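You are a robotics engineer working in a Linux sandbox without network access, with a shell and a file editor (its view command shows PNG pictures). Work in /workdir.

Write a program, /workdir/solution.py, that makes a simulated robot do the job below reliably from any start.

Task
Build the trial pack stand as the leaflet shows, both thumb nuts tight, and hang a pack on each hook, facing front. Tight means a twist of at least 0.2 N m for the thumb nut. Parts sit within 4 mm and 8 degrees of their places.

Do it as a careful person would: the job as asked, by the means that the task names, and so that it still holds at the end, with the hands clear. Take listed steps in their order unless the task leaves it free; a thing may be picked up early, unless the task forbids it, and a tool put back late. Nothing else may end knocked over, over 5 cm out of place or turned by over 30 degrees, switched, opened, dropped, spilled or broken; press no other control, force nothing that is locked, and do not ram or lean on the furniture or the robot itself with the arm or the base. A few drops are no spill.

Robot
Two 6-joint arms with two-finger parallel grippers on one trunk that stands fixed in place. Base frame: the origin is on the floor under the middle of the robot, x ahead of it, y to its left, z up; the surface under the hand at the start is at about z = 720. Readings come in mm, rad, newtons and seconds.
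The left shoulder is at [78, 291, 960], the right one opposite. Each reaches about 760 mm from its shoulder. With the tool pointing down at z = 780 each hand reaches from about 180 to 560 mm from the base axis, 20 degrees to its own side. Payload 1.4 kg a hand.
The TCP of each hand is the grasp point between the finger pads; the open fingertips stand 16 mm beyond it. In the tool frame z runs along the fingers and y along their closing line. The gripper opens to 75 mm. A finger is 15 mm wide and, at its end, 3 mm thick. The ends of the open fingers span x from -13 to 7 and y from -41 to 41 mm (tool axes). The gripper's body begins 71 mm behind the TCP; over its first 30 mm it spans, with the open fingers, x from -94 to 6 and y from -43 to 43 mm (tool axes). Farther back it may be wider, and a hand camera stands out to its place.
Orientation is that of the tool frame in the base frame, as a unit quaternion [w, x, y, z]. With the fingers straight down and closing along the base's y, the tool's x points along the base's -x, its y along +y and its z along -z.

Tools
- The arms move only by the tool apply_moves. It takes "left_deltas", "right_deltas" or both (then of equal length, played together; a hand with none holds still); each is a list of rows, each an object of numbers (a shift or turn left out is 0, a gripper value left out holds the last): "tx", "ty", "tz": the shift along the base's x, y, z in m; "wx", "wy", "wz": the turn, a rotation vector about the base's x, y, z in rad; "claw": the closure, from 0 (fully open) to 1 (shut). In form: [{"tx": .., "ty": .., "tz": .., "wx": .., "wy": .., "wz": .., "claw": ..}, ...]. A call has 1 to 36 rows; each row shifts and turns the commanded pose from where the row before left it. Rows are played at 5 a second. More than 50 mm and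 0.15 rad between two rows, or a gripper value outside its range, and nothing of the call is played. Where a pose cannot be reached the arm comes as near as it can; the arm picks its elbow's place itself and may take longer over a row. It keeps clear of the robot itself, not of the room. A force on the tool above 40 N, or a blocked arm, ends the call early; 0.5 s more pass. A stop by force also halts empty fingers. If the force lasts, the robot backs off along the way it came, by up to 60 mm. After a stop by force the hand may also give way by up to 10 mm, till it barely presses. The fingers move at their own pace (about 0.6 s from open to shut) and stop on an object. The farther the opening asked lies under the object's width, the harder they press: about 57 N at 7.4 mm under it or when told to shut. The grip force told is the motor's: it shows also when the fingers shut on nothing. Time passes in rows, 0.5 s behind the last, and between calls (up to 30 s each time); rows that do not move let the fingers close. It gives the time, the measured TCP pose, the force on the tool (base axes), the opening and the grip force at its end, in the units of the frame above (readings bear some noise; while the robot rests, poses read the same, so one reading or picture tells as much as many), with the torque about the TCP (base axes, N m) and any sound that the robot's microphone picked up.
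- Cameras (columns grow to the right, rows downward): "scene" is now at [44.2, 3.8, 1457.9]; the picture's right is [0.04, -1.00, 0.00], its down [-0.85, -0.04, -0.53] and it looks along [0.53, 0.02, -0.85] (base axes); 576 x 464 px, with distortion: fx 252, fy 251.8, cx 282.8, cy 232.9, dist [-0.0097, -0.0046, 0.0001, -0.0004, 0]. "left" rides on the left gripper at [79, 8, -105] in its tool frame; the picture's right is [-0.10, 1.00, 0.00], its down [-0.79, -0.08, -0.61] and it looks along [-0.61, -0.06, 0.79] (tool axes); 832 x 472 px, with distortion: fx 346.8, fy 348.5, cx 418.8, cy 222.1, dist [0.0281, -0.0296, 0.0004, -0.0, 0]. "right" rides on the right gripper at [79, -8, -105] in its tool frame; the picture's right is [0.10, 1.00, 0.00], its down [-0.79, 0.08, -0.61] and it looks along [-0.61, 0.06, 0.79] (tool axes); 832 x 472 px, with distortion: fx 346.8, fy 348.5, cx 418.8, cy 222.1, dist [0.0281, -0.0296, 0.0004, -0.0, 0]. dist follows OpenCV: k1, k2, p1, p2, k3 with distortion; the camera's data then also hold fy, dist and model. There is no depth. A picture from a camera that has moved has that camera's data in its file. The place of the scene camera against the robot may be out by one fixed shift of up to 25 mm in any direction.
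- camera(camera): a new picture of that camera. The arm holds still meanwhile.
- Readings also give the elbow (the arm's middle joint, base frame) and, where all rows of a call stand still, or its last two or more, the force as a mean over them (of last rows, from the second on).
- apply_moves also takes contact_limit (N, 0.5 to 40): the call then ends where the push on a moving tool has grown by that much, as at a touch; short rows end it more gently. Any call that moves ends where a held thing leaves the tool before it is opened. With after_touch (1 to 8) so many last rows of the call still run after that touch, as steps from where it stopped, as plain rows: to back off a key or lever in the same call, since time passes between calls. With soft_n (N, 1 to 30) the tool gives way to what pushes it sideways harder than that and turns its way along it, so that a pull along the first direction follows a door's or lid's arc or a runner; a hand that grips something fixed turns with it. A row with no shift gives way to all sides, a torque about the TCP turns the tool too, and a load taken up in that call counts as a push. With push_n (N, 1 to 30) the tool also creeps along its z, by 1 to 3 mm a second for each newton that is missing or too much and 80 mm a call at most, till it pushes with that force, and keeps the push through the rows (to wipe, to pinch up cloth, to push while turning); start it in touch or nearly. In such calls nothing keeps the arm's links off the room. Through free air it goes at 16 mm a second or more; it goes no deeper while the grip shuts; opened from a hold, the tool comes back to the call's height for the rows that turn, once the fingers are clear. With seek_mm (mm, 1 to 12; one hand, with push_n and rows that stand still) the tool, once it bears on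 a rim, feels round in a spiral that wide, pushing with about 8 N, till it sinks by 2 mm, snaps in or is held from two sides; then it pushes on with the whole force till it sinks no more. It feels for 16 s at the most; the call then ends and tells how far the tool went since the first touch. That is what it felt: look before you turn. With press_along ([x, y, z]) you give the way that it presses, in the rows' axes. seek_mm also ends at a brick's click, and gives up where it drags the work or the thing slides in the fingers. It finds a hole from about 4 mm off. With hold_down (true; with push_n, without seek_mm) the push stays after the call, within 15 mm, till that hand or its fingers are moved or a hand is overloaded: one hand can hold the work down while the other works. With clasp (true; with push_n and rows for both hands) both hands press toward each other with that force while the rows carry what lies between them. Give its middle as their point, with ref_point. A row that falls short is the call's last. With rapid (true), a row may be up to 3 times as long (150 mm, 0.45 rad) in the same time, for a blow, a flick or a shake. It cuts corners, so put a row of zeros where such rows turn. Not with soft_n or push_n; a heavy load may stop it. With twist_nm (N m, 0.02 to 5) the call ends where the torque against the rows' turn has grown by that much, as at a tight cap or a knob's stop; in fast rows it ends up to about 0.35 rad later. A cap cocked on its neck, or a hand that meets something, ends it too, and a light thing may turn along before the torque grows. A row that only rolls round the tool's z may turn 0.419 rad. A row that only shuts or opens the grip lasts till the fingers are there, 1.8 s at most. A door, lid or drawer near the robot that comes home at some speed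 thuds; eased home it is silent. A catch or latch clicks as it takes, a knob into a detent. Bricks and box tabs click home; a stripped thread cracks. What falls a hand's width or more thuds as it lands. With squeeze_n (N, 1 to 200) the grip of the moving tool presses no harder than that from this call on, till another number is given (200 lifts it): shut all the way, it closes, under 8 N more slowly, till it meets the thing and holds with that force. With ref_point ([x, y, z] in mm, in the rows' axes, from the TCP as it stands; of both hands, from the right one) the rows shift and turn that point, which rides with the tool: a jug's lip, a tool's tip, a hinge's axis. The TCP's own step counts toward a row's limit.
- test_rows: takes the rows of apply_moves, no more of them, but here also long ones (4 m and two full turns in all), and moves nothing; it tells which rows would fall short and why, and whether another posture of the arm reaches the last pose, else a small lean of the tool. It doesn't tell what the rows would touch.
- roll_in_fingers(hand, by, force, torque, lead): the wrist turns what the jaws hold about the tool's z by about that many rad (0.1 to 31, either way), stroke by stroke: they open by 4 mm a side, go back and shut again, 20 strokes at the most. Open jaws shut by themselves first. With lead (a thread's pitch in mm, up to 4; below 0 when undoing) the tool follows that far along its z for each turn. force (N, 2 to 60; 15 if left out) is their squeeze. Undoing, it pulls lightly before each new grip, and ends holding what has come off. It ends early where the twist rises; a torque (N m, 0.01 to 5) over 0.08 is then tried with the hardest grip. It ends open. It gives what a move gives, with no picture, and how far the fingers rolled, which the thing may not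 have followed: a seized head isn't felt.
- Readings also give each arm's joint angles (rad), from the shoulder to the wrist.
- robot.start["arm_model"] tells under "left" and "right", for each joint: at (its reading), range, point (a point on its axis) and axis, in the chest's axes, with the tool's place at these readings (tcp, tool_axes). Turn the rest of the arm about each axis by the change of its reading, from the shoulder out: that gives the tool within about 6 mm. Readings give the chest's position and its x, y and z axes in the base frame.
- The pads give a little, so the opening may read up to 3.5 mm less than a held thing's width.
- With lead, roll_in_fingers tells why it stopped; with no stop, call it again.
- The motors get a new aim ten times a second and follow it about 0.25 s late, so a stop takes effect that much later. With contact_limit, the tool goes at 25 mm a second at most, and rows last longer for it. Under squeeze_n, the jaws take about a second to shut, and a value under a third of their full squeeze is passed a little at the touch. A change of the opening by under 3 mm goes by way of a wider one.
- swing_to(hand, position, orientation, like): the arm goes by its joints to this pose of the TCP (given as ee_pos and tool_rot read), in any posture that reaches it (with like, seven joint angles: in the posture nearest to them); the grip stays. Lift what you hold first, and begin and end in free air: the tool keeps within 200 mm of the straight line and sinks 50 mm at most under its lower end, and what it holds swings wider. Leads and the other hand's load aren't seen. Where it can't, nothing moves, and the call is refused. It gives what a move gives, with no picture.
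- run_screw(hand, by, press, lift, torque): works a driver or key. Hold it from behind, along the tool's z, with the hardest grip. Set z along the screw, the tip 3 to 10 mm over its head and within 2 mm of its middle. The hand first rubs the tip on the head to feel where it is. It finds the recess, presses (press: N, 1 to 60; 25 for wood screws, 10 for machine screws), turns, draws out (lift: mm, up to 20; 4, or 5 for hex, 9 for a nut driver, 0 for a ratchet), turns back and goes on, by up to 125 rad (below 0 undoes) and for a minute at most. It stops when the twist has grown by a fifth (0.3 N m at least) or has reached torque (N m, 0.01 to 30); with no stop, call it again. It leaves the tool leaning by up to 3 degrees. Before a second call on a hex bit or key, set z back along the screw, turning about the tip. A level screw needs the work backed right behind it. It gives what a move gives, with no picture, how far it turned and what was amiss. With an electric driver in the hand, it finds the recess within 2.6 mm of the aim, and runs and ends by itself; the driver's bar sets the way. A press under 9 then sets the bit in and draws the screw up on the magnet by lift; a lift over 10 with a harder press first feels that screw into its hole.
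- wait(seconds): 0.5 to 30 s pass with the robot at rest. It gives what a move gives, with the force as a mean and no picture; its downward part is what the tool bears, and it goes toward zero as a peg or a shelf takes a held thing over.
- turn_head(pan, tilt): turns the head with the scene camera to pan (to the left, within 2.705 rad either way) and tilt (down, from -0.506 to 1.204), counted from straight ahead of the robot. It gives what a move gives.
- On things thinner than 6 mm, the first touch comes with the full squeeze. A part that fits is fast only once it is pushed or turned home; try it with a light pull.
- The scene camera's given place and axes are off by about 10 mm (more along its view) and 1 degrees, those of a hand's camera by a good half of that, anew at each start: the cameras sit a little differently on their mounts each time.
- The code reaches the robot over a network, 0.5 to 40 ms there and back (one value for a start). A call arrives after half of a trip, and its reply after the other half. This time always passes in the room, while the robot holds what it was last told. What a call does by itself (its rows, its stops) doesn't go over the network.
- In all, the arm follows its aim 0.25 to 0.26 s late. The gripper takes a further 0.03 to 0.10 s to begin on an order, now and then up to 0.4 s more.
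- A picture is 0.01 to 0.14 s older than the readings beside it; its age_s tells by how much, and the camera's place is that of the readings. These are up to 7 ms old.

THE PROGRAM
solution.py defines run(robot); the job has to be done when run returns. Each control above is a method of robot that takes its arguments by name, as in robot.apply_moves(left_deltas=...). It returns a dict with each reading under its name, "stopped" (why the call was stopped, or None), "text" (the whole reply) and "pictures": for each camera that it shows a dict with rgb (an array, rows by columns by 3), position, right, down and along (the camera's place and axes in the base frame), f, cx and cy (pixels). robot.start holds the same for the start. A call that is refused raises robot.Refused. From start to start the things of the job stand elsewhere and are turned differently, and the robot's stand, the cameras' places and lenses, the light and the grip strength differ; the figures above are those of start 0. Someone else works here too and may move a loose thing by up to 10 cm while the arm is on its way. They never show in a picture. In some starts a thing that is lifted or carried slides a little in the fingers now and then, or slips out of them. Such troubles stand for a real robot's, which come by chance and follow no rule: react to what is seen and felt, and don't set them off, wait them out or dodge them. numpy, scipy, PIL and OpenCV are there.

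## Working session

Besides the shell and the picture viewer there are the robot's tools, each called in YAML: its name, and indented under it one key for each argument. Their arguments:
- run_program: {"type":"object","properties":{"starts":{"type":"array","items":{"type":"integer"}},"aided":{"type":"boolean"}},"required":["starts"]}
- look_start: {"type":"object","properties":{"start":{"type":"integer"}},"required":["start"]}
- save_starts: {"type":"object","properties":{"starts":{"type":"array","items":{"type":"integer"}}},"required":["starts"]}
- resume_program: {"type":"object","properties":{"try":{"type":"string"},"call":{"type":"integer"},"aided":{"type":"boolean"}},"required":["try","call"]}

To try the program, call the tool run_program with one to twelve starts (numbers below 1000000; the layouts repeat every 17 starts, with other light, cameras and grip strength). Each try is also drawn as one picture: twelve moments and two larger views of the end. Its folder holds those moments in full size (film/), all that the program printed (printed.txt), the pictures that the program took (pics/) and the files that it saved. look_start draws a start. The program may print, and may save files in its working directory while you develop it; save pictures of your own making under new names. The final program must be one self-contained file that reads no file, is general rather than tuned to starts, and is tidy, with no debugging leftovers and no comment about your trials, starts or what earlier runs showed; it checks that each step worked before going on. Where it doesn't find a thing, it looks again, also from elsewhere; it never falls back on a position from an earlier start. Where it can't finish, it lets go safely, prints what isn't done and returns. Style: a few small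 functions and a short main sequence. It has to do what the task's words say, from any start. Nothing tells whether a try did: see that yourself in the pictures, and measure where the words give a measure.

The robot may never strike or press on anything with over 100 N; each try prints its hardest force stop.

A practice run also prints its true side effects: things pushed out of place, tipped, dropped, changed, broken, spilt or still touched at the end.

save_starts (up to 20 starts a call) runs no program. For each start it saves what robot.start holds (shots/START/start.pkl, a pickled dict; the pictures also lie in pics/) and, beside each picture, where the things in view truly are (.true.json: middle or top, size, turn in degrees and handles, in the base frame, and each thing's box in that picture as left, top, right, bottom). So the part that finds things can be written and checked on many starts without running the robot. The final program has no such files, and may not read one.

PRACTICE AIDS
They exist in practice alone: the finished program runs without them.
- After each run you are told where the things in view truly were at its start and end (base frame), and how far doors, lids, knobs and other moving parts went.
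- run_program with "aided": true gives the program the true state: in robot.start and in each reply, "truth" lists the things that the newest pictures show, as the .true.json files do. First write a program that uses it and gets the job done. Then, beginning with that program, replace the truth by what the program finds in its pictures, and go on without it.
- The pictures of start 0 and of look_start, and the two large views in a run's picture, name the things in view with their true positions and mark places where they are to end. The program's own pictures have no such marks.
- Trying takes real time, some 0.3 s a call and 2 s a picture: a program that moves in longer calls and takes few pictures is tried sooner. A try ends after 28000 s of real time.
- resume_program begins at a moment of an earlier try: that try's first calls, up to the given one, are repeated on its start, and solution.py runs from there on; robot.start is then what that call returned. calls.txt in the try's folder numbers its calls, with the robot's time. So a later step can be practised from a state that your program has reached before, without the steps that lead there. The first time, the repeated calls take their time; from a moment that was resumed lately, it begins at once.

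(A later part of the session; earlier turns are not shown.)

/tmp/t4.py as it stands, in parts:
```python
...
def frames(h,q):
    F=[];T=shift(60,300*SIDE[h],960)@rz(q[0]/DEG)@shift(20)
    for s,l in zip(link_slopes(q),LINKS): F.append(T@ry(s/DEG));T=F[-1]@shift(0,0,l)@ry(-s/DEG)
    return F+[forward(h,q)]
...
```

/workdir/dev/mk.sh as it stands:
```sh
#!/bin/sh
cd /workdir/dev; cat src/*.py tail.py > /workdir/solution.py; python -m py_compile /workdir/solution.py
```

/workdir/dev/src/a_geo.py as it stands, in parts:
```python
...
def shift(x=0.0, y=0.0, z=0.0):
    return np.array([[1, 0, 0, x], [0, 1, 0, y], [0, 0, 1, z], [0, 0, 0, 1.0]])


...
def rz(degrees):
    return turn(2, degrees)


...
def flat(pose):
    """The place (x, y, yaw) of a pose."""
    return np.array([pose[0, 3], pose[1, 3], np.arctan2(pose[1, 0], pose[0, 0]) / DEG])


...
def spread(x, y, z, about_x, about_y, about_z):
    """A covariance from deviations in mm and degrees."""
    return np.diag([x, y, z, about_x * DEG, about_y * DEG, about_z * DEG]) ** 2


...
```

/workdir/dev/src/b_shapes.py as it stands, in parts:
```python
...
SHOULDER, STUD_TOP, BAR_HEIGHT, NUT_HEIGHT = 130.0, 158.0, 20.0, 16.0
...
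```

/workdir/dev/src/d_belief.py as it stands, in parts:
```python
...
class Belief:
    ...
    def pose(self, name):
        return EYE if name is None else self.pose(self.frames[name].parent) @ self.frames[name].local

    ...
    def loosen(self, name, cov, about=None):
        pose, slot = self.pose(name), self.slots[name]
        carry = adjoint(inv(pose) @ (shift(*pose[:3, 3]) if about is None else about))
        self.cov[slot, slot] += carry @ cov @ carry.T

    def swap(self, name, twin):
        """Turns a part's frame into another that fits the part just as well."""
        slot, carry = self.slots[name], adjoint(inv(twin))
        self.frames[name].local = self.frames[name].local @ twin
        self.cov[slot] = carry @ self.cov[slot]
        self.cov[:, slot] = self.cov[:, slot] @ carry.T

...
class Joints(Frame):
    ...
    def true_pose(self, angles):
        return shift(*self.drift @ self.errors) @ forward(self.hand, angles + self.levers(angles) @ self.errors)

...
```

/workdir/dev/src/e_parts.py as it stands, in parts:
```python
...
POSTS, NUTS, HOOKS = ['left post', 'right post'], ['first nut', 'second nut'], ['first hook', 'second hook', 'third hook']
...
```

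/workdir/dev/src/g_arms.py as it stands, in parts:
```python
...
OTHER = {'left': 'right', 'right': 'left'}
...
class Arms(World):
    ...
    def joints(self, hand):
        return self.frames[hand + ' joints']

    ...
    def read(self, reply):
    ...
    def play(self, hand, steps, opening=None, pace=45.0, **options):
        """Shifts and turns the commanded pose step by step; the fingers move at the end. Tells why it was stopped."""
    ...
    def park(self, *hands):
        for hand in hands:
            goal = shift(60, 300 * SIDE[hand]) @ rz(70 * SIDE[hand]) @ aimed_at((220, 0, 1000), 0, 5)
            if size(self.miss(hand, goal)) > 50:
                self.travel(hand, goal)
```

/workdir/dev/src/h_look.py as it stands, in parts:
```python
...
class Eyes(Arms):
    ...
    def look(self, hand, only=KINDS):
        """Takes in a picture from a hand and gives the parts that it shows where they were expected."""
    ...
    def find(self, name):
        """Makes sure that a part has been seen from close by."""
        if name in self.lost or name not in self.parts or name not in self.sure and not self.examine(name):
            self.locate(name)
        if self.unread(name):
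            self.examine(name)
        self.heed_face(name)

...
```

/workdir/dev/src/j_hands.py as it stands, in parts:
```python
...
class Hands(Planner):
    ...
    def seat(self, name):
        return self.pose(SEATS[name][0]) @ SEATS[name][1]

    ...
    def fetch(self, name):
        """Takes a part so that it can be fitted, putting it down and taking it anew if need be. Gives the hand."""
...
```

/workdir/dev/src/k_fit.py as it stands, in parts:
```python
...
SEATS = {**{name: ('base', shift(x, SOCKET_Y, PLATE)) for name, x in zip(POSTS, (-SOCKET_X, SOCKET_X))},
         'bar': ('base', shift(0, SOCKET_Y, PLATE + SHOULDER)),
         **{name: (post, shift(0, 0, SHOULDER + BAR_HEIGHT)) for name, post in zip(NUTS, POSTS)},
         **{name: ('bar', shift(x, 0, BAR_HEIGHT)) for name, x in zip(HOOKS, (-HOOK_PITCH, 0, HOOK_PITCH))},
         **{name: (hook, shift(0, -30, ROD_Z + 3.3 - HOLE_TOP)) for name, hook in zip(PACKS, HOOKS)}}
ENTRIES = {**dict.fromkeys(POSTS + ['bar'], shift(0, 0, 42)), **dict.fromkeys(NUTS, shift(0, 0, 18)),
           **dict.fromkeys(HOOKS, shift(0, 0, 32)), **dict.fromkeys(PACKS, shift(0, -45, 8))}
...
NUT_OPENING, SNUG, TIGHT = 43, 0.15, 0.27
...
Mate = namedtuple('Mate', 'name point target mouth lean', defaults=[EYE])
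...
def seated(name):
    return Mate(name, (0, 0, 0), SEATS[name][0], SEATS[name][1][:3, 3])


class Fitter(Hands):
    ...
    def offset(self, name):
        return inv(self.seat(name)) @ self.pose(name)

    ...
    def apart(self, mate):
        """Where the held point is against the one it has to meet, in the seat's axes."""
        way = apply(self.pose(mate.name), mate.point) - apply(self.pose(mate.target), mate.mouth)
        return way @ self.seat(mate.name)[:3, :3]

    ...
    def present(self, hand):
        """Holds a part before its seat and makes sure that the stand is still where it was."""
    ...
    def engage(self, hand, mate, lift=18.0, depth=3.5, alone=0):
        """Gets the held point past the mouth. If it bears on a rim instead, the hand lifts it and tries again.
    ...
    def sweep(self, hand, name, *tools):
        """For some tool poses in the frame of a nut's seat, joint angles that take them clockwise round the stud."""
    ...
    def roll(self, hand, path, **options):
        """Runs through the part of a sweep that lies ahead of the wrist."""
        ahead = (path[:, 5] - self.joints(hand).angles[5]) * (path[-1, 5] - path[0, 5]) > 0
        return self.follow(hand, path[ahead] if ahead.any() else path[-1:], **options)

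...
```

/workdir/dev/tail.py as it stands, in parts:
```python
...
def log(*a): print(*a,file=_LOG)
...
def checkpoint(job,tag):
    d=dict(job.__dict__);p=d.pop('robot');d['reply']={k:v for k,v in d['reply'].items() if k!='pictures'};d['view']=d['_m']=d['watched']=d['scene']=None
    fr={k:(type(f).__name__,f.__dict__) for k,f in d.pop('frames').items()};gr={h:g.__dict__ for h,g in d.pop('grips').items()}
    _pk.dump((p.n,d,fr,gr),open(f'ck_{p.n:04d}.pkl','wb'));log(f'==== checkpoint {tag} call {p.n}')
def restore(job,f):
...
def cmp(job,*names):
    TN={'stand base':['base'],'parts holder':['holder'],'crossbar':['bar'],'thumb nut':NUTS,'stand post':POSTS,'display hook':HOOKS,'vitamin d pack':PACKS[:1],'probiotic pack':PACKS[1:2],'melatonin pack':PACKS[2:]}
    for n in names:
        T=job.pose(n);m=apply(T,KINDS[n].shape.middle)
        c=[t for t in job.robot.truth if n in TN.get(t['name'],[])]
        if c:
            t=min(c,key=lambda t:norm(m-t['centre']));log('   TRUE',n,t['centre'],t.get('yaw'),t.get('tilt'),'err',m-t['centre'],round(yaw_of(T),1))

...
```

```bash
cd /workdir/dev; awk '/#489 present/,/checkpoint setback call 530/' /workdir/runs/053_start60/log.txt | cut -c1-190 | grep -v "travel\|ray az"; python3 ovs.py 053_start60 495 499 513 520 2>&1 | tail -2; cat ovs.py
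```

```text
601s #489 present right
    #491 apply r n21 [ 158.2 -141.   143.    -2.6   -9.3   57.2]  [393.2, -16.5, 936.6] F [-6.1, -5.1, -3.6] w 25.4 Tz -0.03 54.3 
607s #491 check_load right
   #492 right camera basb:85 barb:61 grep:79 rigp:73 lefp:73 holh:89 secn:95 firn:89 sup81
609s #492 engage right   
609s #492 watch right 
    #494 apply l n24 [ 118.9 -515.4  -16.3   -1.9  -19.   -91.1]  [250.2, 3.4, 989.4] F [-0.4, 4.1, -1.0] w 74.8 Tz -0.09 0.1 
   #495 left camera holh:74 barb:80 rigp:80 lefp:78 firn:86 secn:87
   WATCH [-4.  -3.7 33.6] [-0.7  0.7  0.4] sd 2.42 ERR [-0.2  0.5  1.6]
    #497 apply l n36 [185.8 217.9  51.7  13.9   2.5 -60.7]  [435.7, 221.7, 1040.5] F [1.5, -0.5, 2.1] w 74.8 Tz 0.08 0.1 
    #498 apply l n5 [  -4.3 -105.   -55.6   -8.2   -1.1  -26.4]  [429.4, 117.4, 981.9] F [-8.1, 0.0, -3.2] w 74.8 Tz 0.03 0.1 
   #499 left camera holh:76 barb:77 rigp:77 secn:-
   WATCH [-4.2 -3.5 33.5] [-0.7  0.6  0.5] sd 2.35 ERR [-0.3  0.7  1.5]
629s #499 check_load right
   #500 right camera basb:84 barb:67 grep:78 rigp:67 lefp:71 holh:89 secn:95 firn:69 sup77
    #502 apply l n1 [ 1.6 -1.1  3.9 -0.4 -0.4 -0.2]  [431.9, 116.2, 985.8] F [-8.7, 0.8, -3.3] w 74.8 Tz 0.02 0.1 
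   #503 left camera holh:76 barb:75 rigp:76 secn:-
   WATCH [-4.8 -3.7 29.8] [-0.6  0.5  0.5] sd 0.90 ERR [-1.   0.4 -2.2]
633s #503 check_load right
   #504 right camera basb:85 barb:67 grep:78 rigp:70 lefp:71 holh:89 secn:96 firn:70 sup79
635s #505 sink right   
    #506 apply r n1 [ 1.5 -4.  -3.5 -0.2 -0.1 -0.1]  [394.1, -21.0, 930.4] F [5.9, 6.8, 1.6] w 25.4 Tz -0.04 54.2 
    step [ 0.  -2.  24.2] [-0.9 -0.   0.3] sd 0.84
    #507 apply r n1 [ 1.2 -0.5 -3.5 -0.1 -0.2 -0.1]  [395.5, -21.0, 927.6] F [3.0, 4.3, 1.5] w 25.4 Tz 0.01 53.7 
    step [-0.4 -0.5 21.4] [-0.6  0.1  0.3] sd 0.85
    #508 apply r n1 [ 0.2 -0.4 -3.5 -0.  -0.1 -0. ]  [395.0, -21.6, 922.8] F [2.9, 3.2, 2.0] w 25.4 Tz 0.01 54.3 
    step [ 0.4 -0.8 16.6] [-0.8  0.1  0.3] sd 0.88
    #509 apply r n1 [ 0.6  0.  -3.5 -0.1 -0.1 -0.1]  [395.8, -21.3, 921.2] F [0.2, 1.6, 2.1] w 25.4 Tz -0.02 54.2 
    step [-0.2 -0.2 15. ] [-0.7  0.2  0.2] sd 0.88
    #510 apply r n1 [ 0.  -0.2 -3.5 -0.1 -0.1 -0. ]  [396.0, -21.8, 917.2] F [1.9, 1.9, 2.1] w 25.4 Tz 0.04 54.1 
    step [ 0.4  0.3 11.1] [-0.3 -0.1  0.4] sd 0.89
    #511 apply r n1 [-0.2  0.3 -3.5 -0.   0.  -0. ]  [395.7, -21.3, 913.9] F [1.0, 0.1, 1.4] w 25.4 Tz 0.01 54.1 
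    step [ 0.  -0.1  7.8] [-0.2 -0.   0.4] sd 0.90
    #512 apply r n1 [ 0.  -0.1 -3.5 -0.   0.  -0. ]  [395.9, -21.5, 910.0] F [0.8, 2.2, 1.1] w 25.4 Tz 0.04 54.1 
    step [0.2 0.2 3.9] [-0.2  0.   0.4] sd 0.91
   -> 0
   #513 left camera barb:80 rigp:94 secn:-
641s #513 check_load right
   #514 right camera basb:84 barb:65 grep:78 rigp:78 lefp:66 holh:89 secn:95 sup84
   GLANCE [0.5 0.8 4.1] [ 0.  -0.2  0.4] sd 0.79 ERR [-1.5 -0.3 -1.9]
642s #514 sink right   
    #515 apply r n1 [-0.3  0.3 -3.5 -0.   0.  -0. ]  [395.9, -21.4, 907.2] F [-0.2, -0.1, 3.0] w 25.4 Tz 0.01 54.5 
    step [0.4 0.7 1.3] [-0.  -0.3  0.3] sd 0.80
    #516 apply r n1 [-0.3  0.3 -3.5 -0.   0.  -0. ]  [396.0, -21.0, 903.8] F [0.3, -0.2, 1.8] w 25.4 Tz 0.0 53.7 
    step [ 0.   0.7 -2.1] [ 0.  -0.2  0.4] sd 0.82
    #517 apply r n1 [-0.4  0.1 -3.5 -0.   0.  -0. ]  [397.7, -21.5, 903.1] F [2.8, 4.4, 8.6] w 25.4 Tz 0.0 54.1 
    step [ 0.   2.8 -2.7] [ 0.9 -0.4  0.4] sd 0.82
    #518 apply r n1 [-1.3  0.4 -3.5  0.1  0.2 -0.1]  [397.6, -21.4, 902.6] F [3.6, 3.4, 11.2] w 25.4 Tz 0.06 54.4 
    step [-0.1  2.8 -3.2] [ 1.5 -0.2  0.4] sd 0.84
    #519 apply r n1 [-1.2  0.3 -3.5  0.2  0.5 -0.1]  [398.5, -21.9, 901.9] F [1.9, 2.2, 16.0] w 25.4 Tz 0.05 54.6 
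    step [ 0.1  3.9 -3.9] [ 1.8 -0.2  0.3] sd 0.84
   -> 9.6
   #520 left camera barb:77 rigp:81 secn:-
647s #520 check_load right
   #521 right camera basb:74 barb:72 grep:75 rigp:67 lefp:67 holh:90 secn:94 sup76
   GLANCE [ 0.1  4.5 -3.3] [ 2.  -0.1  0.4] sd 1.87 ERR [-1.   0.3 -3.3]
    #523 apply l n27 [-301.9  401.1   14.9   24.1   42.2  169.8]  [131.0, 516.0, 1002.6] F [1.2, 0.0, -1.1] w 74.8 Tz -0.03 0.1 
    #524 apply r n29 [  -3.    3.    3.   -1.   11. -224.] {'twist_nm': 0.15} [392.7, -12.4, 904.0] F [2.6, -0.8, 15.5] w 25.4 Tz 0.06 53.5 
    #525 apply r n1 [0.  0.  9.6 0.  0.  0. ]  [390.3, -16.2, 906.1] F [-6.7, -4.7, -1.4] w 25.4 Tz 0.06 54.4 
    #526 apply r n2 [0. 0. 0. 0. 0. 0.]  [390.5, -16.1, 906.5] F [-0.2, 0.3, 0.1] w 43.5 Tz 0.0 0.1  heard=thud
    #527 apply r n30 [  3.9  -3.2   8.7   3.5  -8.3 234.2]  [393.6, -20.7, 913.2] F [5.8, 6.3, 0.5] w 43.5 Tz -0.07 0.1 
   #528 right camera basb:73 grep:78 barb:71 rigp:91 lefp:63 secn:0 holh:90 sup84
676s #528 glide right [397.1 -24.7 906. ]
    #529 apply r n1 [ 0.1 -0.7 -4.2  0.3 -1.1  0.6]  [392.7, -21.6, 908.3] F [0.5, 1.0, 0.2] w 43.5 Tz -0.05 0.0 
   -> 1.43
    #530 apply r n2 [0. 0. 0. 0. 0. 0.] {'squeeze_n': 200} [392.2, -21.4, 907.9] F [3.7, 3.8, 0.0] w 0.0 Tz 0.02 37.5 
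  !! fit the fingers did not close on the second nut as they should
==== checkpoint setback call 530
import sys,cv2,numpy as np,glob
R=glob.glob(f'/workdir/runs/{sys.argv[1]}*')[0]
ims=[]
for a in sys.argv[2:]:
    p=a.split(':');im=cv2.imread(f'{R}/ov_{int(p[0]):04d}.jpg')
    if len(p)>1:
        x,y,s=map(float,p[1].split(','));w,h=416/s,354/s;x0=int(np.clip(x-w/2,0,832-w));y0=int(np.clip(y-h/2,0,472-h))
        im=cv2.resize(im[y0:y0+int(h),x0:x0+int(w)],(416,354),interpolation=cv2.INTER_CUBIC)
    else: im=cv2.resize(im,(624,354),interpolation=cv2.INTER_AREA)
    cv2.putText(im,p[0],(3,14),0,.5,(0,255,255),1);ims.append(im)
rows=[[]]
for im in ims:
    if sum(i.shape[1] for i in rows[-1])+im.shape[1]>1250: rows.append([])
    rows[-1].append(im)
W=max(sum(i.shape[1] for i in r) for r in rows)
cv2.imwrite('/tmp/a.png',np.vstack([np.pad(np.hstack(r),((0,0),(0,W-sum(i.shape[1] for i in r)),(0,0))) for r in rows]))
```

View /tmp/a.png

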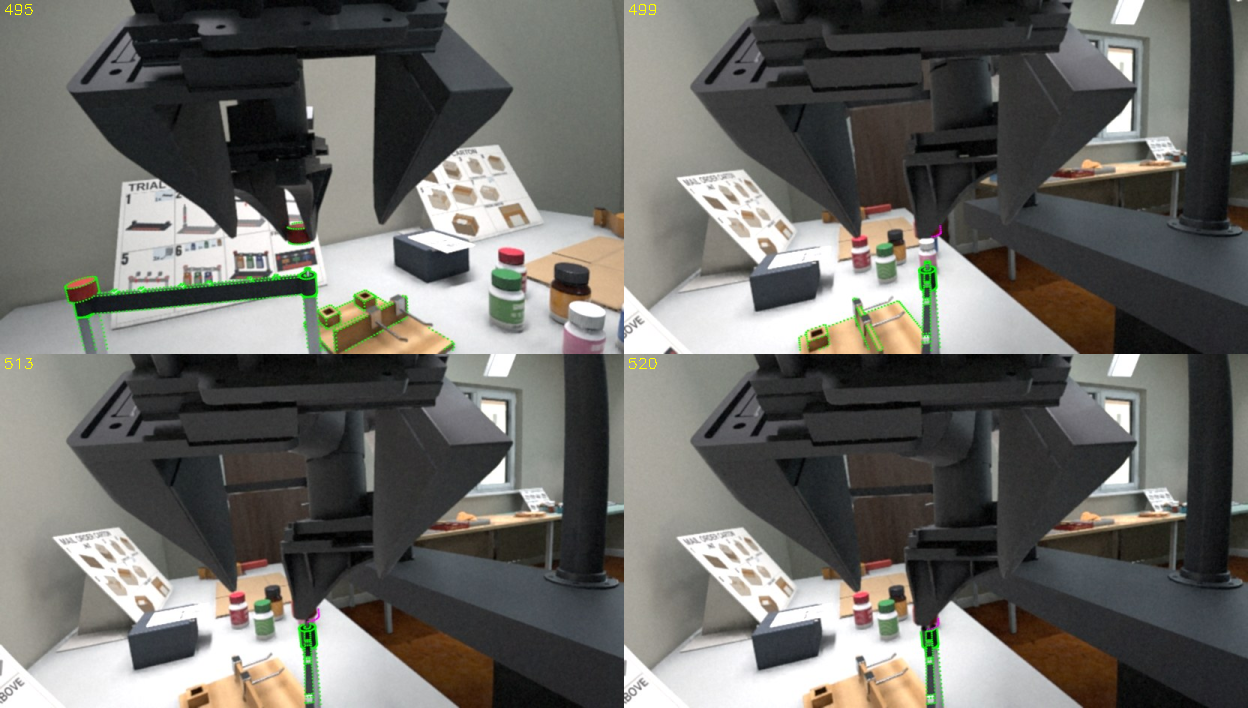

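```bash
cd /workdir/dev; cat > /tmp/n1.py <<'E'
import glob,re
for f in sorted(glob.glob('/workdir/runs/04[4-9]_*/log.txt')+glob.glob('/workdir/runs/05[0-3]_*/log.txt')):
    t=open(f).read()
    for m in re.finditer(r'start_nut (\w+) nut',t):
        seg=t[m.end():];e=re.search(r'twist_nm|!!',seg)
        if not e or 'engage' not in seg[:e.start()]: continue
        seg=seg[:e.start()];key=m[1][:3]+'n'
        parts=seg.split('sink ')[1:]
        for k,p in enumerate(parts):
            if k%2==0: continue
            g=re.search(r'GLANCE (\[.*?\]) \[.*?\] sd (\S+) ?(.*)',p);w=re.search(r'camera .*'+key+r':(\S+)',p);b=re.search(r'-> (\S+)',p)
            d=re.findall(r'ray az \S+ el \S+ d (\d+)',seg)
            st=re.findall(r'step \[ ?(.*?)\]',p[:p.find('->')])
            if g: print(f.split('/')[-2][:12].ljust(12),key,'LAST' if k==len(parts)-1 else 'miss',g[1],'sd',g[2],'wit',w and w[1],'d',d[-1],'beh',b[1],g[3],'| pre',st[-1] if st else '')
E
python3 /tmp/n1.py | sed 's/  */ /g'
```

```text
045_start0 firn LAST [ 0.9 -0.1 -2.4] sd 0.64 wit 79 d 410 beh 5.4 ERR [ 0.3 0.3 -0.4] | pre 0.9 -0.1 -3.9
045_start0 secn LAST [ 1.8 0.8 -2.3] sd 0.72 wit 82 d 348 beh 6.6 ERR [ 1.5 0.9 -0.3] | pre 1.7 0.8 -3.4
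045_start1 firn miss [ 1.2 2.8 -0.7] sd 1.73 wit 62 d 404 beh 8.1 ERR [ 2.1 1.7 -0.7] | pre 3. 3. -1.3
045_start1 firn LAST [ 1. -0.7 -3. ] sd 0.74 wit 79 d 404 beh 3.7 ERR [ 0.4 -0.7 -1. ] | pre 1. -0.7 -3.4
045_start1 secn miss [ 0.5 -0.7 -0.6] sd 0.69 wit 62 d 296 beh 8.8 ERR [0.2 1. 1.4] | pre 0.5 -1. -1.4
045_start1 secn LAST [ 0.8 -0.2 -1.2] sd 0.61 wit 76 d 296 beh 9.3 ERR [1.6 0.8 0.8] | pre 0.8 -0.4 -2.5
045_start5 firn LAST [ 0.6 0.5 -3.3] sd 1.88 wit - d 297 beh 5.5 ERR [-0.2 0.7 -1.3] | pre 0.1 0.3 -3.6
045_start5 secn LAST [ 1.1 1.3 -2.1] sd 0.71 wit 83 d 349 beh 7.6 ERR [ 0.7 1.4 -0.1] | pre 1. 1.3 -3. 
045_start6 firn LAST [ 0.6 -0.6 -2.6] sd 0.71 wit 75 d 403 beh 7.7 ERR [ 1.2 0.3 -0.6] | pre 0.8 -0.6 -4. 
045_start6 secn LAST [ 0.5 -1.3 -1.2] sd 0.86 wit 75 d 357 beh 7.8 ERR [ 0.2 -0.9 0.8] | pre 0.5 -1.4 -3.7
046_start11 firn LAST [-0.3 -1. -2.6] sd 0.56 wit 94 d 310 beh 8.0 ERR [-0.4 0.5 -0.6] | pre -0.3 -1.1 -3.6
046_start11 secn LAST [ 1.2 -0.1 -2.1] sd 0.89 wit 61 d 409 beh 8.2 ERR [ 1.1 0.9 -0.1] | pre 1.2 -0.1 -2.1
046_start7 firn LAST [-0.7 -1.1 -1.5] sd 1.30 wit 77 d 406 beh 9.5 ERR [-1.2 -0.7 0.5] | pre -1.6 -1.6 -2.8
046_start7 secn LAST [ 0.6 -1.1 -3.9] sd 0.89 wit 77 d 301 beh 7.3 ERR [ 1.7 0.1 -1.9] | pre 0.7 -1.5 -3.7
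048_start10 firn LAST [ 0.6 -0.5 -2.3] sd 0.75 wit 86 d 348 beh 6.2 ERR [ 0.3 -0.4 -0.3] | pre 0.4 -0.5 -3.7
048_start10 secn LAST [ 0.6 0.3 -3. ] sd 0.76 wit 83 d 294 beh 4.6 ERR [ 0. 0. -1.] | pre 0.6 0.3 -3.3
048_start11 firn LAST [ 1.4 -0.3 -3.6] sd 0.92 wit 78 d 418 beh 1.1 ERR [ 1.3 0.2 -1.6] | pre 1.3 -0.2 -3.9
048_start11 secn LAST [ 0.9 0.2 -3.4] sd 1.01 wit 70 d 410 beh 8.3 ERR [ 0.7 1.9 -1.4] | pre 1. 0.2 -4. 
048_start9 firn LAST [ 1.7 -0.4 -5.5] sd 1.14 wit 66 d 396 beh 8.2 ERR [ 0.7 -0.3 -3.5] | pre 3. -0.2 -3.8
048_start9 secn LAST [ 0.8 0.5 -3.4] sd 0.76 wit - d 292 beh 3.5 ERR [-0.7 0.8 -1.4] | pre 0.9 0.6 -3.6
049_start19 firn LAST [ 0.4 -0.4 -3.3] sd 0.76 wit 69 d 412 beh 5.7 ERR [ 0.6 0.3 -1.3] | pre 0.7 -0.4 -3.9
049_start19 secn LAST [ 0.7 0.2 -2.8] sd 0.78 wit 61 d 410 beh 0.5 ERR [-0.4 -0.5 -0.8] | pre 0.7 0.2 -3.4
049_start25 firn LAST [ 0.5 -0.3 -2.5] sd 0.64 wit 83 d 410 beh 3.7 ERR [ 0.2 0. -0.5] | pre 0.6 -0.3 -4. 
049_start25 secn LAST [-0. 0.4 -3. ] sd 0.76 wit - d 307 beh 2.9 ERR [-0.1 -0.2 -1. ] | pre 0. 0.5 -3.7
049_start27 firn LAST [-0.2 -0.4 -3.2] sd 0.63 wit 79 d 340 beh 3.8 ERR [-0.9 -0. -1.2] | pre -0.2 -0.4 -3.8
049_start29 firn miss [ 3.2 1.6 -1.1] sd 1.59 wit 82 d 358 beh 7.3 ERR [ 1.8 2.4 -1.1] | pre 3. 1.8 -1.9
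049_start29 firn LAST [ 3. 1.6 -1.7] sd 1.04 wit 83 d 358 beh 9.1 ERR [ 2.6 2.3 -1.7] | pre 3.1 1.6 -3.1
049_start29 secn LAST [ 1.4 0.6 -3.3] sd 0.74 wit 70 d 341 beh 7.9 ERR [ 0.7 1.6 -1.3] | pre 1.4 0.6 -3.4
050_start24 firn LAST [ 0.2 -1.1 -2.2] sd 1.61 wit 74 d 290 beh 8.6 ERR [-0.5 0.3 -0.2] | pre 0.6 -0.9 -3.3
050_start24 secn LAST [ 1. 0.4 -1.7] sd 0.68 wit 84 d 305 beh 8.5 ERR [-0.1 0.5 0.3] | pre 1. 0.5 -3.1
050_start30 firn LAST [ 1.1 -0.7 -1.9] sd 1.64 wit 78 d 284 beh 6.3 ERR [-0.7 -0.7 0.1] | pre 1.4 -0.6 -3.2
050_start30 secn LAST [ 1.5 1.2 -3.2] sd 1.72 wit 59 d 298 beh 9.5 ERR [ 1.2 1.3 -1.2] | pre 1.9 2.1 -3.4
050_start31 firn LAST [ 0.9 -0.1 -2.7] sd 0.67 wit 81 d 352 beh 2.6 ERR [ 0.6 0.7 -0.6] | pre 0.8 -0.1 -3.6
050_start31 secn LAST [ 1.2 0.4 -2.3] sd 1.65 wit 75 d 298 beh 8.9 ERR [ 0.4 1. -0.3] | pre 1.1 -0.1 -2.8
050_start32 firn LAST [-0.4 0.6 -2.2] sd 4.06 wit 85 d 354 beh 9.9 ERR [-0.3 1.9 -0.2] | pre -1.4 -1.4 -2.6
050_start32 secn LAST [ 1.3 0.2 -2.3] sd 0.72 wit 86 d 352 beh 9.5 ERR [ 0.2 1.9 -0.3] | pre 1.3 0.2 -3.6
050_start33 firn LAST [ 2.4 -0.8 -2.3] sd 0.94 wit 61 d 409 beh 8.4 ERR [ 1.8 0.3 -0.3] | pre 2.1 -0.7 -3.7
050_start33 secn LAST [ 0. -0.2 -3.6] sd 0.87 wit 69 d 357 beh 1.5 ERR [ 0.1 -0.6 -1.6] | pre 0. -0.2 -4. 
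050_start44 firn LAST [ 1.7 -0.4 -3. ] sd 0.77 wit 78 d 354 beh 8.3 ERR [ 0.7 -0.1 -1. ] | pre 1.8 -0.4 -3.7
050_start44 secn miss [ 2.1 2.5 -0.3] sd 1.85 wit 68 d 347 beh 7.1 ERR [-0.1 0.1 -0.3] | pre 2.1 3.2 -1. 
050_start44 secn miss [ 1.6 2.8 -0.6] sd 0.89 wit 75 d 347 beh 7.2 ERR [ 1.4 2.9 -0.6] | pre 1.7 2.7 -1.8
050_start44 secn LAST [ 1.5 2.4 -1.3] sd 0.77 wit 56 d 347 beh 8.7 ERR [ 1.2 2.5 -1.3] | pre 1.5 2.4 -1. 
051_start50 firn LAST [ 1.5 -0.3 -2.5] sd 0.74 wit 64 d 409 beh 8.8 ERR [ 1.1 0.1 -0.5] | pre 1.6 -0.2 -3.8
053_start60 firn LAST [ 1.3 0.8 -3.1] sd 0.69 wit 62 d 406 beh 4.1 ERR [ 0.1 1.3 -1.1] | pre 1.4 0.8 -3.7
053_start60 secn LAST [ 0.1 4.5 -3.3] sd 1.87 wit - d 298 beh 9.6 ERR [-1. 0.3 -3.3] | pre 0.1 3.9 -3.9
```

```bash
cd /workdir/dev; grep -n "checkpoint" /workdir/runs/053_start60/log.txt | head -12; sed -n '/^class Belief/,/^class Joints/p' src/d_belief.py | sed -n 1,75p; grep -n "SOCKET_TOP" src/b_shapes.py | head -2
```

```text
1:==== checkpoint survey call 0
42:==== checkpoint take_stock call 22
101:==== checkpoint set_base call 58
272:==== checkpoint clear_stand call 175
274:==== checkpoint left post call 175
381:==== checkpoint right post call 230
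482:==== checkpoint bar call 283
601:==== checkpoint first nut call 343
787:==== checkpoint second nut call 468
897:==== checkpoint setback call 530
901:==== checkpoint second nut call 532
957:==== checkpoint setback call 566
class Belief:
    """A Kalman filter over a tree of frames."""

    def __init__(self):
        self.frames, self.slots, self.cov = {}, {}, np.zeros((0, 0))

    def add(self, name, frame, cov):
        if name not in self.slots:
            self.slots[name] = slice(len(self.cov), len(self.cov) + len(cov))
            self.cov = np.pad(self.cov, (0, len(cov)))
        slot, self.frames[name] = self.slots[name], frame
        self.cov[slot], self.cov[:, slot] = 0, 0
        self.cov[slot, slot] = cov

    def pose(self, name):
        return EYE if name is None else self.pose(self.frames[name].parent) @ self.frames[name].local

    def put(self, name, parent, pose, cov, about=None):
        """Forgets a frame and sets it anew at a pose in the room; cov holds in the frame about."""
        self.add(name, Frame(parent, inv(self.pose(parent)) @ pose), np.zeros((6, 6)))
        self.loosen(name, cov, about)

    def loosen(self, name, cov, about=None):
        pose, slot = self.pose(name), self.slots[name]
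        carry = adjoint(inv(pose) @ (shift(*pose[:3, 3]) if about is None else about))
        self.cov[slot, slot] += carry @ cov @ carry.T

    def swap(self, name, twin):
        """Turns a part's frame into another that fits the part just as well."""
        slot, carry = self.slots[name], adjoint(inv(twin))
        self.frames[name].local = self.frames[name].local @ twin
        self.cov[slot] = carry @ self.cov[slot]
        self.cov[:, slot] = self.cov[:, slot] @ carry.T

    def fade(self, name, kept, cov):
        """Lets a frame that is a passing error drift back toward none."""
        frame, slot = self.frames[name], self.slots[name]
        frame.local = twist(kept * untwist(frame.local))
        self.cov[slot] *= kept
        self.cov[:, slot] *= kept
        self.cov[slot, slot] += (1 - kept ** 2) * cov

    def rates(self, name, seen_from):
        """How a frame moves against another one, in its own axes, with each entry of the filter."""
        rates, back = np.zeros((6, len(self.cov))), inv(self.pose(name))
        for link, sign in ((name, 1), (seen_from, -1)):
            while link is not None:
                rates[:, self.slots[link]] += sign * adjoint(back @ self.pose(link)) @ self.frames[link].gain
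                link = self.frames[link].parent
        return rates

    def relative(self, name, seen_from):
        rates = self.rates(name, seen_from)
        return inv(self.pose(seen_from)) @ self.pose(name), rates @ self.cov @ rates.T

    def absorb(self, name, camera, fit, noise):
        """Takes in a fit whose pose bears some noise beyond that of its edges."""
        damping = inv(np.eye(6) + fit.information @ noise)
        information, slope = damping @ fit.information, damping @ fit.slope
        total = np.zeros(len(self.cov))
        for _ in range(3):
            rates = self.rates(name, camera)
            miss = untwist(inv(self.pose(camera) @ fit.pose) @ self.pose(name)) - rates @ total
            gain = self.cov @ rates.T @ inv(np.eye(6) + information @ rates @ self.cov @ rates.T)
            change = -gain @ (slope + information @ miss) - total
            total += change
            for link, frame in self.frames.items():
                frame.correct(change[self.slots[link]])
        self.cov = self.cov - gain @ information @ rates @ self.cov
        self.cov = (self.cov + self.cov.T) / 2


# ---------------------------------------------------------------- the arms' geometry

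LINKS, ELBOW_BEND, WRIST_TO_TCP = np.array([264, 252.2, 74]), 0.2402, np.array([44, 0, 166.3])
102:FEET, PLATE, SOCKET_X, SOCKET_Y, SOCKET_TOP = 3.0, 8.0, 122.0, 30.0, 38.0
116:        shape.prism(square(10.6, x, SOCKET_Y), PLATE, SOCKET_TOP)
```

```bash
cd /workdir/dev; cat > script.py <<'E'
def pull_test(self,hand,name):
    post=SEATS[name][0];eye=Mate(name,(0,0,0),'bar',(SEATS[post][1][0,3],0,BAR_HEIGHT));stand=[name,'base','bar',*POSTS]
    self.look(hand,stand);log('PULL 0',self.apart(eye),self.pose(hand)[:3,3]);cmp(self,name,post,'bar','base')
    for k in range(5):
        self.play(hand,[[0,0,2.5,0,0,0]])
        self.loosen(post,spread(0,0,2,0,0,0));self.loosen('bar',spread(0,0,1.2,0,0.6,0),self.pose('bar'))
        self.look(hand,stand);log('PULL',k+1,self.apart(eye),self.pose(hand)[:3,3],'post',self.offset(post)[2,3]);cmp(self,name,post,'bar','base')
    for k in range(5):
        self.play(hand,[[0,0,-2.5,0,0,0]])
    self.loosen(post,spread(0,0,4,0,0,0));self.loosen('bar',spread(0,0,3,0,1.2,0),self.pose('bar'))
    self.look(hand,stand);log('BACK',self.apart(eye),self.pose(hand)[:3,3],'post',self.offset(post)[2,3]);cmp(self,name,post,'bar','base')
def start_nut(self,name):
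    hand = self.fetch(name)
    before_seat = shift(0, 0, 15) @ ENTRIES[name] @ inv(self.frames[name].local)
    start = self.joints(hand).true_pose(self.sweep(hand, name, before_seat)[0, 1])
    self.swap(name, rz(flat(inv(start @ self.frames[name].local) @ self.seat(name))[2]))
    self.present(hand)
    behind = self.engage(hand, seated(name)._replace(mouth=(0, 0, STUD_TOP)), 12, 1.2)
    self.watched = None
    self.park(OTHER[hand])
    self.roll(hand, self.sweep(hand, name, shift(0, 0, 5) @ inv(self.frames[name].local))[0], twist_nm=SNUG)
    self.play(hand, [[0, 0, behind, 0, 0, 0]])
    checkpoint(self,'rolled')
    pull_test(self,hand,name)
import os
n=int(open('/workdir/dev/n.txt').read())
restore(job,'/workdir/runs/053_start60/ck_%04d.pkl'%n)
start_nut(job,'first nut' if n==343 else 'second nut')
E
echo 343 > n.txt; ./mk.sh
```

```text
(no output)
```

resume_program:
  try: "053_start60"
  call: 343
  aided: true

```text
start 60: the program ran to its end; ended at 493 s after 63 calls; force stops 0; side effects: hooks nut is still touched; picture: runs/054_start60/film.png
truly, at the start (base frame, mm): stand base middle [544.0, 116.0, 739.0], turned -102.0 degrees; stand post middle [522.0, -89.0, 809.0], turned -79.0 degrees; stand post middle [537.0, -168.0, 809.0], turned -79.0 degrees; crossbar middle [315.0, 39.0, 731.0], turned -81.0 degrees; display hook middle [395.0, -65.0, 731.0], turned 40.0 degrees; vitamin d pack middle [263.0, 409.0, 767.0], turned -119.0 degrees; display hook middle [437.0, -146.0, 755.0], turned -79.0 degrees; probiotic pack middle [305.0, 240.0, 767.0], turned -90.0 degrees; display hook middle [447.0, -197.0, 755.0], turned -79.0 degrees; melatonin pack middle [373.0, 319.0, 767.0], turned 48.0 degrees; thumb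 nut middle [240.0, 327.0, 728.0], turned -22.0 degrees; thumb nut middle [243.0, 115.0, 728.0], turned 99.0 degrees; turmeric bottle middle [365.0, -425.0, 763.0], turned -65.0 degrees; cranberry bottle middle [455.0, -425.0, 762.0], turned -98.0 degrees; magnesium bottle middle [275.0, -425.0, 764.0], turned -80.0 degrees; ginkgo bottle middle [405.0, -340.0, 761.0], turned -90.0 degrees
truly, at the end (base frame, mm): stand base middle [406.0, 101.0, 739.0], turned -108.0 degrees; stand post middle [473.0, 210.0, 807.0], turned -18.0 degrees; stand post middle [397.0, -23.0, 807.0], turned -18.0 degrees; crossbar middle [435.0, 95.0, 870.0], turned -108.0 degrees; display hook middle [381.0, 452.0, 730.0], turned -47.0 degrees; vitamin d pack middle [263.0, 409.0, 767.0], turned -119.0 degrees; display hook middle [437.0, -146.0, 755.0], turned -79.0 degrees; probiotic pack middle [305.0, 240.0, 767.0], turned -90.0 degrees; display hook middle [447.0, -197.0, 755.0], turned -79.0 degrees; melatonin pack middle [373.0, 319.0, 767.0], turned 48.0 degrees; thumb nut middle [474.0, 212.0, 891.0], turned -55.0 degrees; thumb nut middle [243.0, 115.0, 728.0], turned 99.0 degrees; magnesium bottle middle [275.0, -425.0, 764.0], turned -80.0 degrees; brown carton left bottom flap middle [295.0, -580.0, 728.0], turned to 0.0 degrees (shut 90.0, open 0.0); brown carton front bottom flap middle [291.0, -610.0, 722.0], turned to 0.0 degrees (shut 90.0, open 0.0); leaflet middle [764.0, 60.0, 853.0], turned -95.0 degrees
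truly, parts that move: brown carton left bottom flap turns from 90 (shut) to 0 (open) degrees: 0 at the start, 0 to 0 on the way, 0 at the end; brown carton front bottom flap turns from 90 (shut) to 0 (open) degrees: 0 at the start, 0 to 0 on the way, 0 at the end
calls 406 time 306
```

```bash
cd /workdir/dev; R=$(ls -d /workdir/runs/054*); echo $R; awk '/checkpoint rolled/,0' $R/log.txt | cut -c1-170 | grep -v "^  [a-z]"; grep GLANCE $R/log.txt; echo 468 > n.txt
```

```text
/workdir/runs/054_start60
==== checkpoint rolled call 389
   #390 left camera basb:89 lefp:64 firn:73 barb:74 sup76
PULL 0 [-2.2  0.8  6.8] [473.6 210.5 901. ]
   TRUE first nut [473.0, 212.0, 891.0] -55.0 2 err [ 1.  -1.7 -0.2] 28.2
   TRUE left post [473.0, 210.0, 807.0] -18.0 2 err [-2.2 -2.9 -1.2] -109.2
   TRUE bar [435.0, 95.0, 870.0] -108.0 0 err [-0.2 -2.6 -0.3] -108.1
   TRUE base [406.0, 101.0, 739.0] -108.0 0 err [-0.3  0.5 -0.1] -108.2
    #391 apply l n1 [0.  0.  2.5 0.  0.  0. ]  [471.9, 213.3, 904.1] F [-5.3, -0.1, 1.7] w 25.3 Tz 0.07 53.9 
   #392 left camera basb:88 lefp:68 firn:79 barb:76 sup73
PULL 1 [-1.9  1.3  7.9] [474.3 211.9 900.9] post -0.6111007147829923
   TRUE first nut [474.0, 212.0, 891.0] -55.0 2 err [ 0.4 -0.5 -0.9] 28.2
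   TRUE left post [473.0, 210.0, 807.0] -18.0 2 err [-1.8 -2.8 -1.5] -109.2
   TRUE bar [435.0, 95.0, 870.0] -108.0 0 err [ 0.2 -1.1 -0.6] -107.9
   TRUE base [406.0, 101.0, 739.0] -108.0 0 err [-0.3  0.5 -0.1] -108.2
    #393 apply l n1 [0.  0.  2.5 0.  0.  0. ]  [471.9, 213.3, 904.6] F [-8.1, 1.0, -2.7] w 25.3 Tz 0.05 53.8 
   #394 left camera basb:89 lefp:72 firn:78 barb:79 sup76
PULL 2 [-1.7  1.   7.6] [474.5 212.  901.2] post -0.7715486893080197
   TRUE first nut [474.0, 212.0, 891.0] -55.0 2 err [ 0.4 -0.5 -0.9] 28.0
   TRUE left post [473.0, 209.0, 807.0] -18.0 2 err [-1.7 -1.7 -1.7] -109.3
   TRUE bar [435.0, 95.0, 870.0] -108.0 0 err [ 0.3 -1.  -0.4] -107.9
   TRUE base [406.0, 101.0, 739.0] -108.0 0 err [-0.3  0.5 -0.1] -108.2
    #395 apply l n1 [0.  0.  2.5 0.  0.  0. ]  [471.6, 212.8, 905.3] F [-5.3, 1.1, -5.2] w 25.3 Tz 0.06 53.7 
   #396 left camera basb:88 lefp:68 firn:76 barb:76 sup75
PULL 3 [-1.2  0.7  6.9] [474.3 211.7 901.8] post -0.8745107007424622
   TRUE first nut [474.0, 211.0, 892.0] -55.0 2 err [ 0.2  0.1 -1.6] 28.1
   TRUE left post [473.0, 209.0, 807.0] -18.0 1 err [-1.6 -1.7 -1.8] -109.3
   TRUE bar [435.0, 95.0, 870.0] -108.0 0 err [ 0.3 -1.1  0.1] -108.0
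   TRUE base [406.0, 101.0, 739.0] -108.0 0 err [-0.3  0.5 -0.1] -108.2
    #397 apply l n1 [0.  0.  2.5 0.  0.  0. ]  [472.0, 212.9, 907.0] F [2.3, -2.1, -3.6] w 25.3 Tz 0.06 53.7 
   #398 left camera basb:88 lefp:68 firn:78 barb:71 sup79
PULL 4 [-1.5  0.8  7.4] [474.8 211.8 903.3] post -0.925552359904259
   TRUE first nut [474.0, 211.0, 893.0] -55.0 2 err [ 0.5  0.2 -1.2] 28.1
   TRUE left post [473.0, 209.0, 808.0] -18.0 1 err [-1.5 -1.6 -2.8] -109.3
   TRUE bar [435.0, 95.0, 870.0] -108.0 0 err [ 0.4 -1.1  0.4] -108.0
   TRUE base [406.0, 101.0, 739.0] -108.0 0 err [-0.3  0.5 -0.1] -108.2
    #399 apply l n1 [0.  0.  2.5 0.  0.  0. ]  [471.6, 213.1, 908.3] F [1.0, -0.7, -6.4] w 25.3 Tz 0.04 53.7 
   #400 left camera basb:88 lefp:70 firn:78 barb:74 sup76
PULL 5 [-1.5  0.4  7.3] [474.5 212.  904.4] post -1.0047825261679009
   TRUE first nut [474.0, 212.0, 894.0] -55.0 2 err [ 0.2 -0.6 -1.1] 28.1
   TRUE left post [473.0, 209.0, 810.0] -18.0 2 err [-1.5 -1.6 -4.9] -109.3
   TRUE bar [435.0, 95.0, 871.0] -108.0 1 err [ 0.4 -1.1  0.1] -108.0
   TRUE base [406.0, 101.0, 739.0] -108.0 0 err [-0.3  0.5 -0.1] -108.2
    #401 apply l n1 [ 0.   0.  -2.5  0.   0.   0. ]  [472.0, 212.9, 908.1] F [-0.1, -0.6, -2.0] w 25.3 Tz -0.01 53.9 
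    #402 apply l n1 [ 0.   0.  -2.5  0.   0.   0. ]  [472.2, 213.3, 906.9] F [3.5, -2.2, 0.7] w 25.3 Tz 0.04 54.1 
    #403 apply l n1 [ 0.   0.  -2.5  0.   0.   0. ]  [472.1, 213.2, 905.5] F [4.7, -2.4, 3.1] w 25.3 Tz 0.03 54.0 
    #404 apply l n1 [ 0.   0.  -2.5  0.   0.   0. ]  [471.9, 213.1, 904.1] F [5.2, -2.1, 7.5] w 25.3 Tz 0.01 53.7 
    #405 apply l n1 [ 0.   0.  -2.5  0.   0.   0. ]  [471.7, 212.8, 903.5] F [4.6, -2.6, 10.3] w 25.3 Tz 0.0 54.0 
   #406 left camera basb:87 lefp:68 firn:79 barb:76 sup77
BACK [-1.1  0.4  6.2] [474.4 211.9 899.8] post -1.0278283347140587
   TRUE first nut [474.0, 212.0, 891.0] -55.0 2 err [ 0.1 -0.8 -2.8] 28.0
   TRUE left post [473.0, 210.0, 807.0] -18.0 2 err [-1.4 -2.6 -1.9] -109.3
   TRUE bar [435.0, 95.0, 870.0] -108.0 0 err [ 0.5 -0.9 -1.2] -108.0
   TRUE base [406.0, 101.0, 739.0] -108.0 0 err [-0.3  0.5 -0.1] -108.2
   GLANCE [0.3 0.  5.8] [-0.  -0.  -0.1] sd 0.57 ERR [0.6 0.2 0.8]
   GLANCE [ 0.9  0.8 -1.3] [ 1.3 -1.9 -0.4] sd 4.79 ERR [-0.8  1.3  0.7]
```

resume_program:
  try: "053_start60"
  call: 468
  aided: true

```text
start 60: the program ran to its end; ended at 726 s after 63 calls; force stops 0; side effects: hooks nut is still touched; picture: runs/055_start60/film.png
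truly, at the start (base frame, mm): stand base middle [544.0, 116.0, 739.0], turned -102.0 degrees; stand post middle [522.0, -89.0, 809.0], turned -79.0 degrees; stand post middle [537.0, -168.0, 809.0], turned -79.0 degrees; crossbar middle [315.0, 39.0, 731.0], turned -81.0 degrees; display hook middle [395.0, -65.0, 731.0], turned 40.0 degrees; vitamin d pack middle [263.0, 409.0, 767.0], turned -119.0 degrees; display hook middle [437.0, -146.0, 755.0], turned -79.0 degrees; probiotic pack middle [305.0, 240.0, 767.0], turned -90.0 degrees; display hook middle [447.0, -197.0, 755.0], turned -79.0 degrees; melatonin pack middle [373.0, 319.0, 767.0], turned 48.0 degrees; thumb nut middle [240.0, 327.0, 728.0], turned -22.0 degrees; thumb nut middle [243.0, 115.0, 728.0], turned 99.0 degrees; turmeric bottle middle [365.0, -425.0, 763.0], turned -65.0 degrees; cranberry bottle middle [455.0, -425.0, 762.0], turned -98.0 degrees; magnesium bottle middle [275.0, -425.0, 764.0], turned -80.0 degrees; ginkgo bottle middle [405.0, -340.0, 761.0], turned -90.0 degrees
truly, at the end (base frame, mm): stand base middle [406.0, 101.0, 739.0], turned -108.0 degrees; stand post middle [472.0, 208.0, 807.0], turned -20.0 degrees; stand post middle [397.0, -23.0, 807.0], turned -19.0 degrees; crossbar middle [434.0, 93.0, 870.0], turned -108.0 degrees; display hook middle [381.0, 452.0, 730.0], turned -47.0 degrees; vitamin d pack middle [263.0, 409.0, 767.0], turned -119.0 degrees; display hook middle [437.0, -146.0, 755.0], turned -79.0 degrees; probiotic pack middle [305.0, 240.0, 767.0], turned -90.0 degrees; display hook middle [447.0, -197.0, 755.0], turned -79.0 degrees; melatonin pack middle [373.0, 319.0, 767.0], turned 48.0 degrees; thumb nut middle [472.0, 209.0,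 886.0], turned 142.0 degrees; thumb nut middle [397.0, -22.0, 891.0], turned -62.0 degrees; parts holder middle [470.0, -140.0, 742.0], turned -79.0 degrees; ginkgo bottle middle [405.0, -340.0, 761.0], turned -90.0 degrees; biotin bottle middle [305.0, -340.0, 758.0], turned -105.0 degrees; leaflet middle [764.0, 60.0, 853.0], turned -95.0 degrees
truly, parts that move: brown carton left bottom flap turns from 90 (shut) to 0 (open) degrees: 0 at the start, 0 to 0 on the way, 0 at the end; brown carton front bottom flap turns from 90 (shut) to 0 (open) degrees: 0 at the start, 0 to 0 on the way, 0 at the end
calls 531 time 264
```

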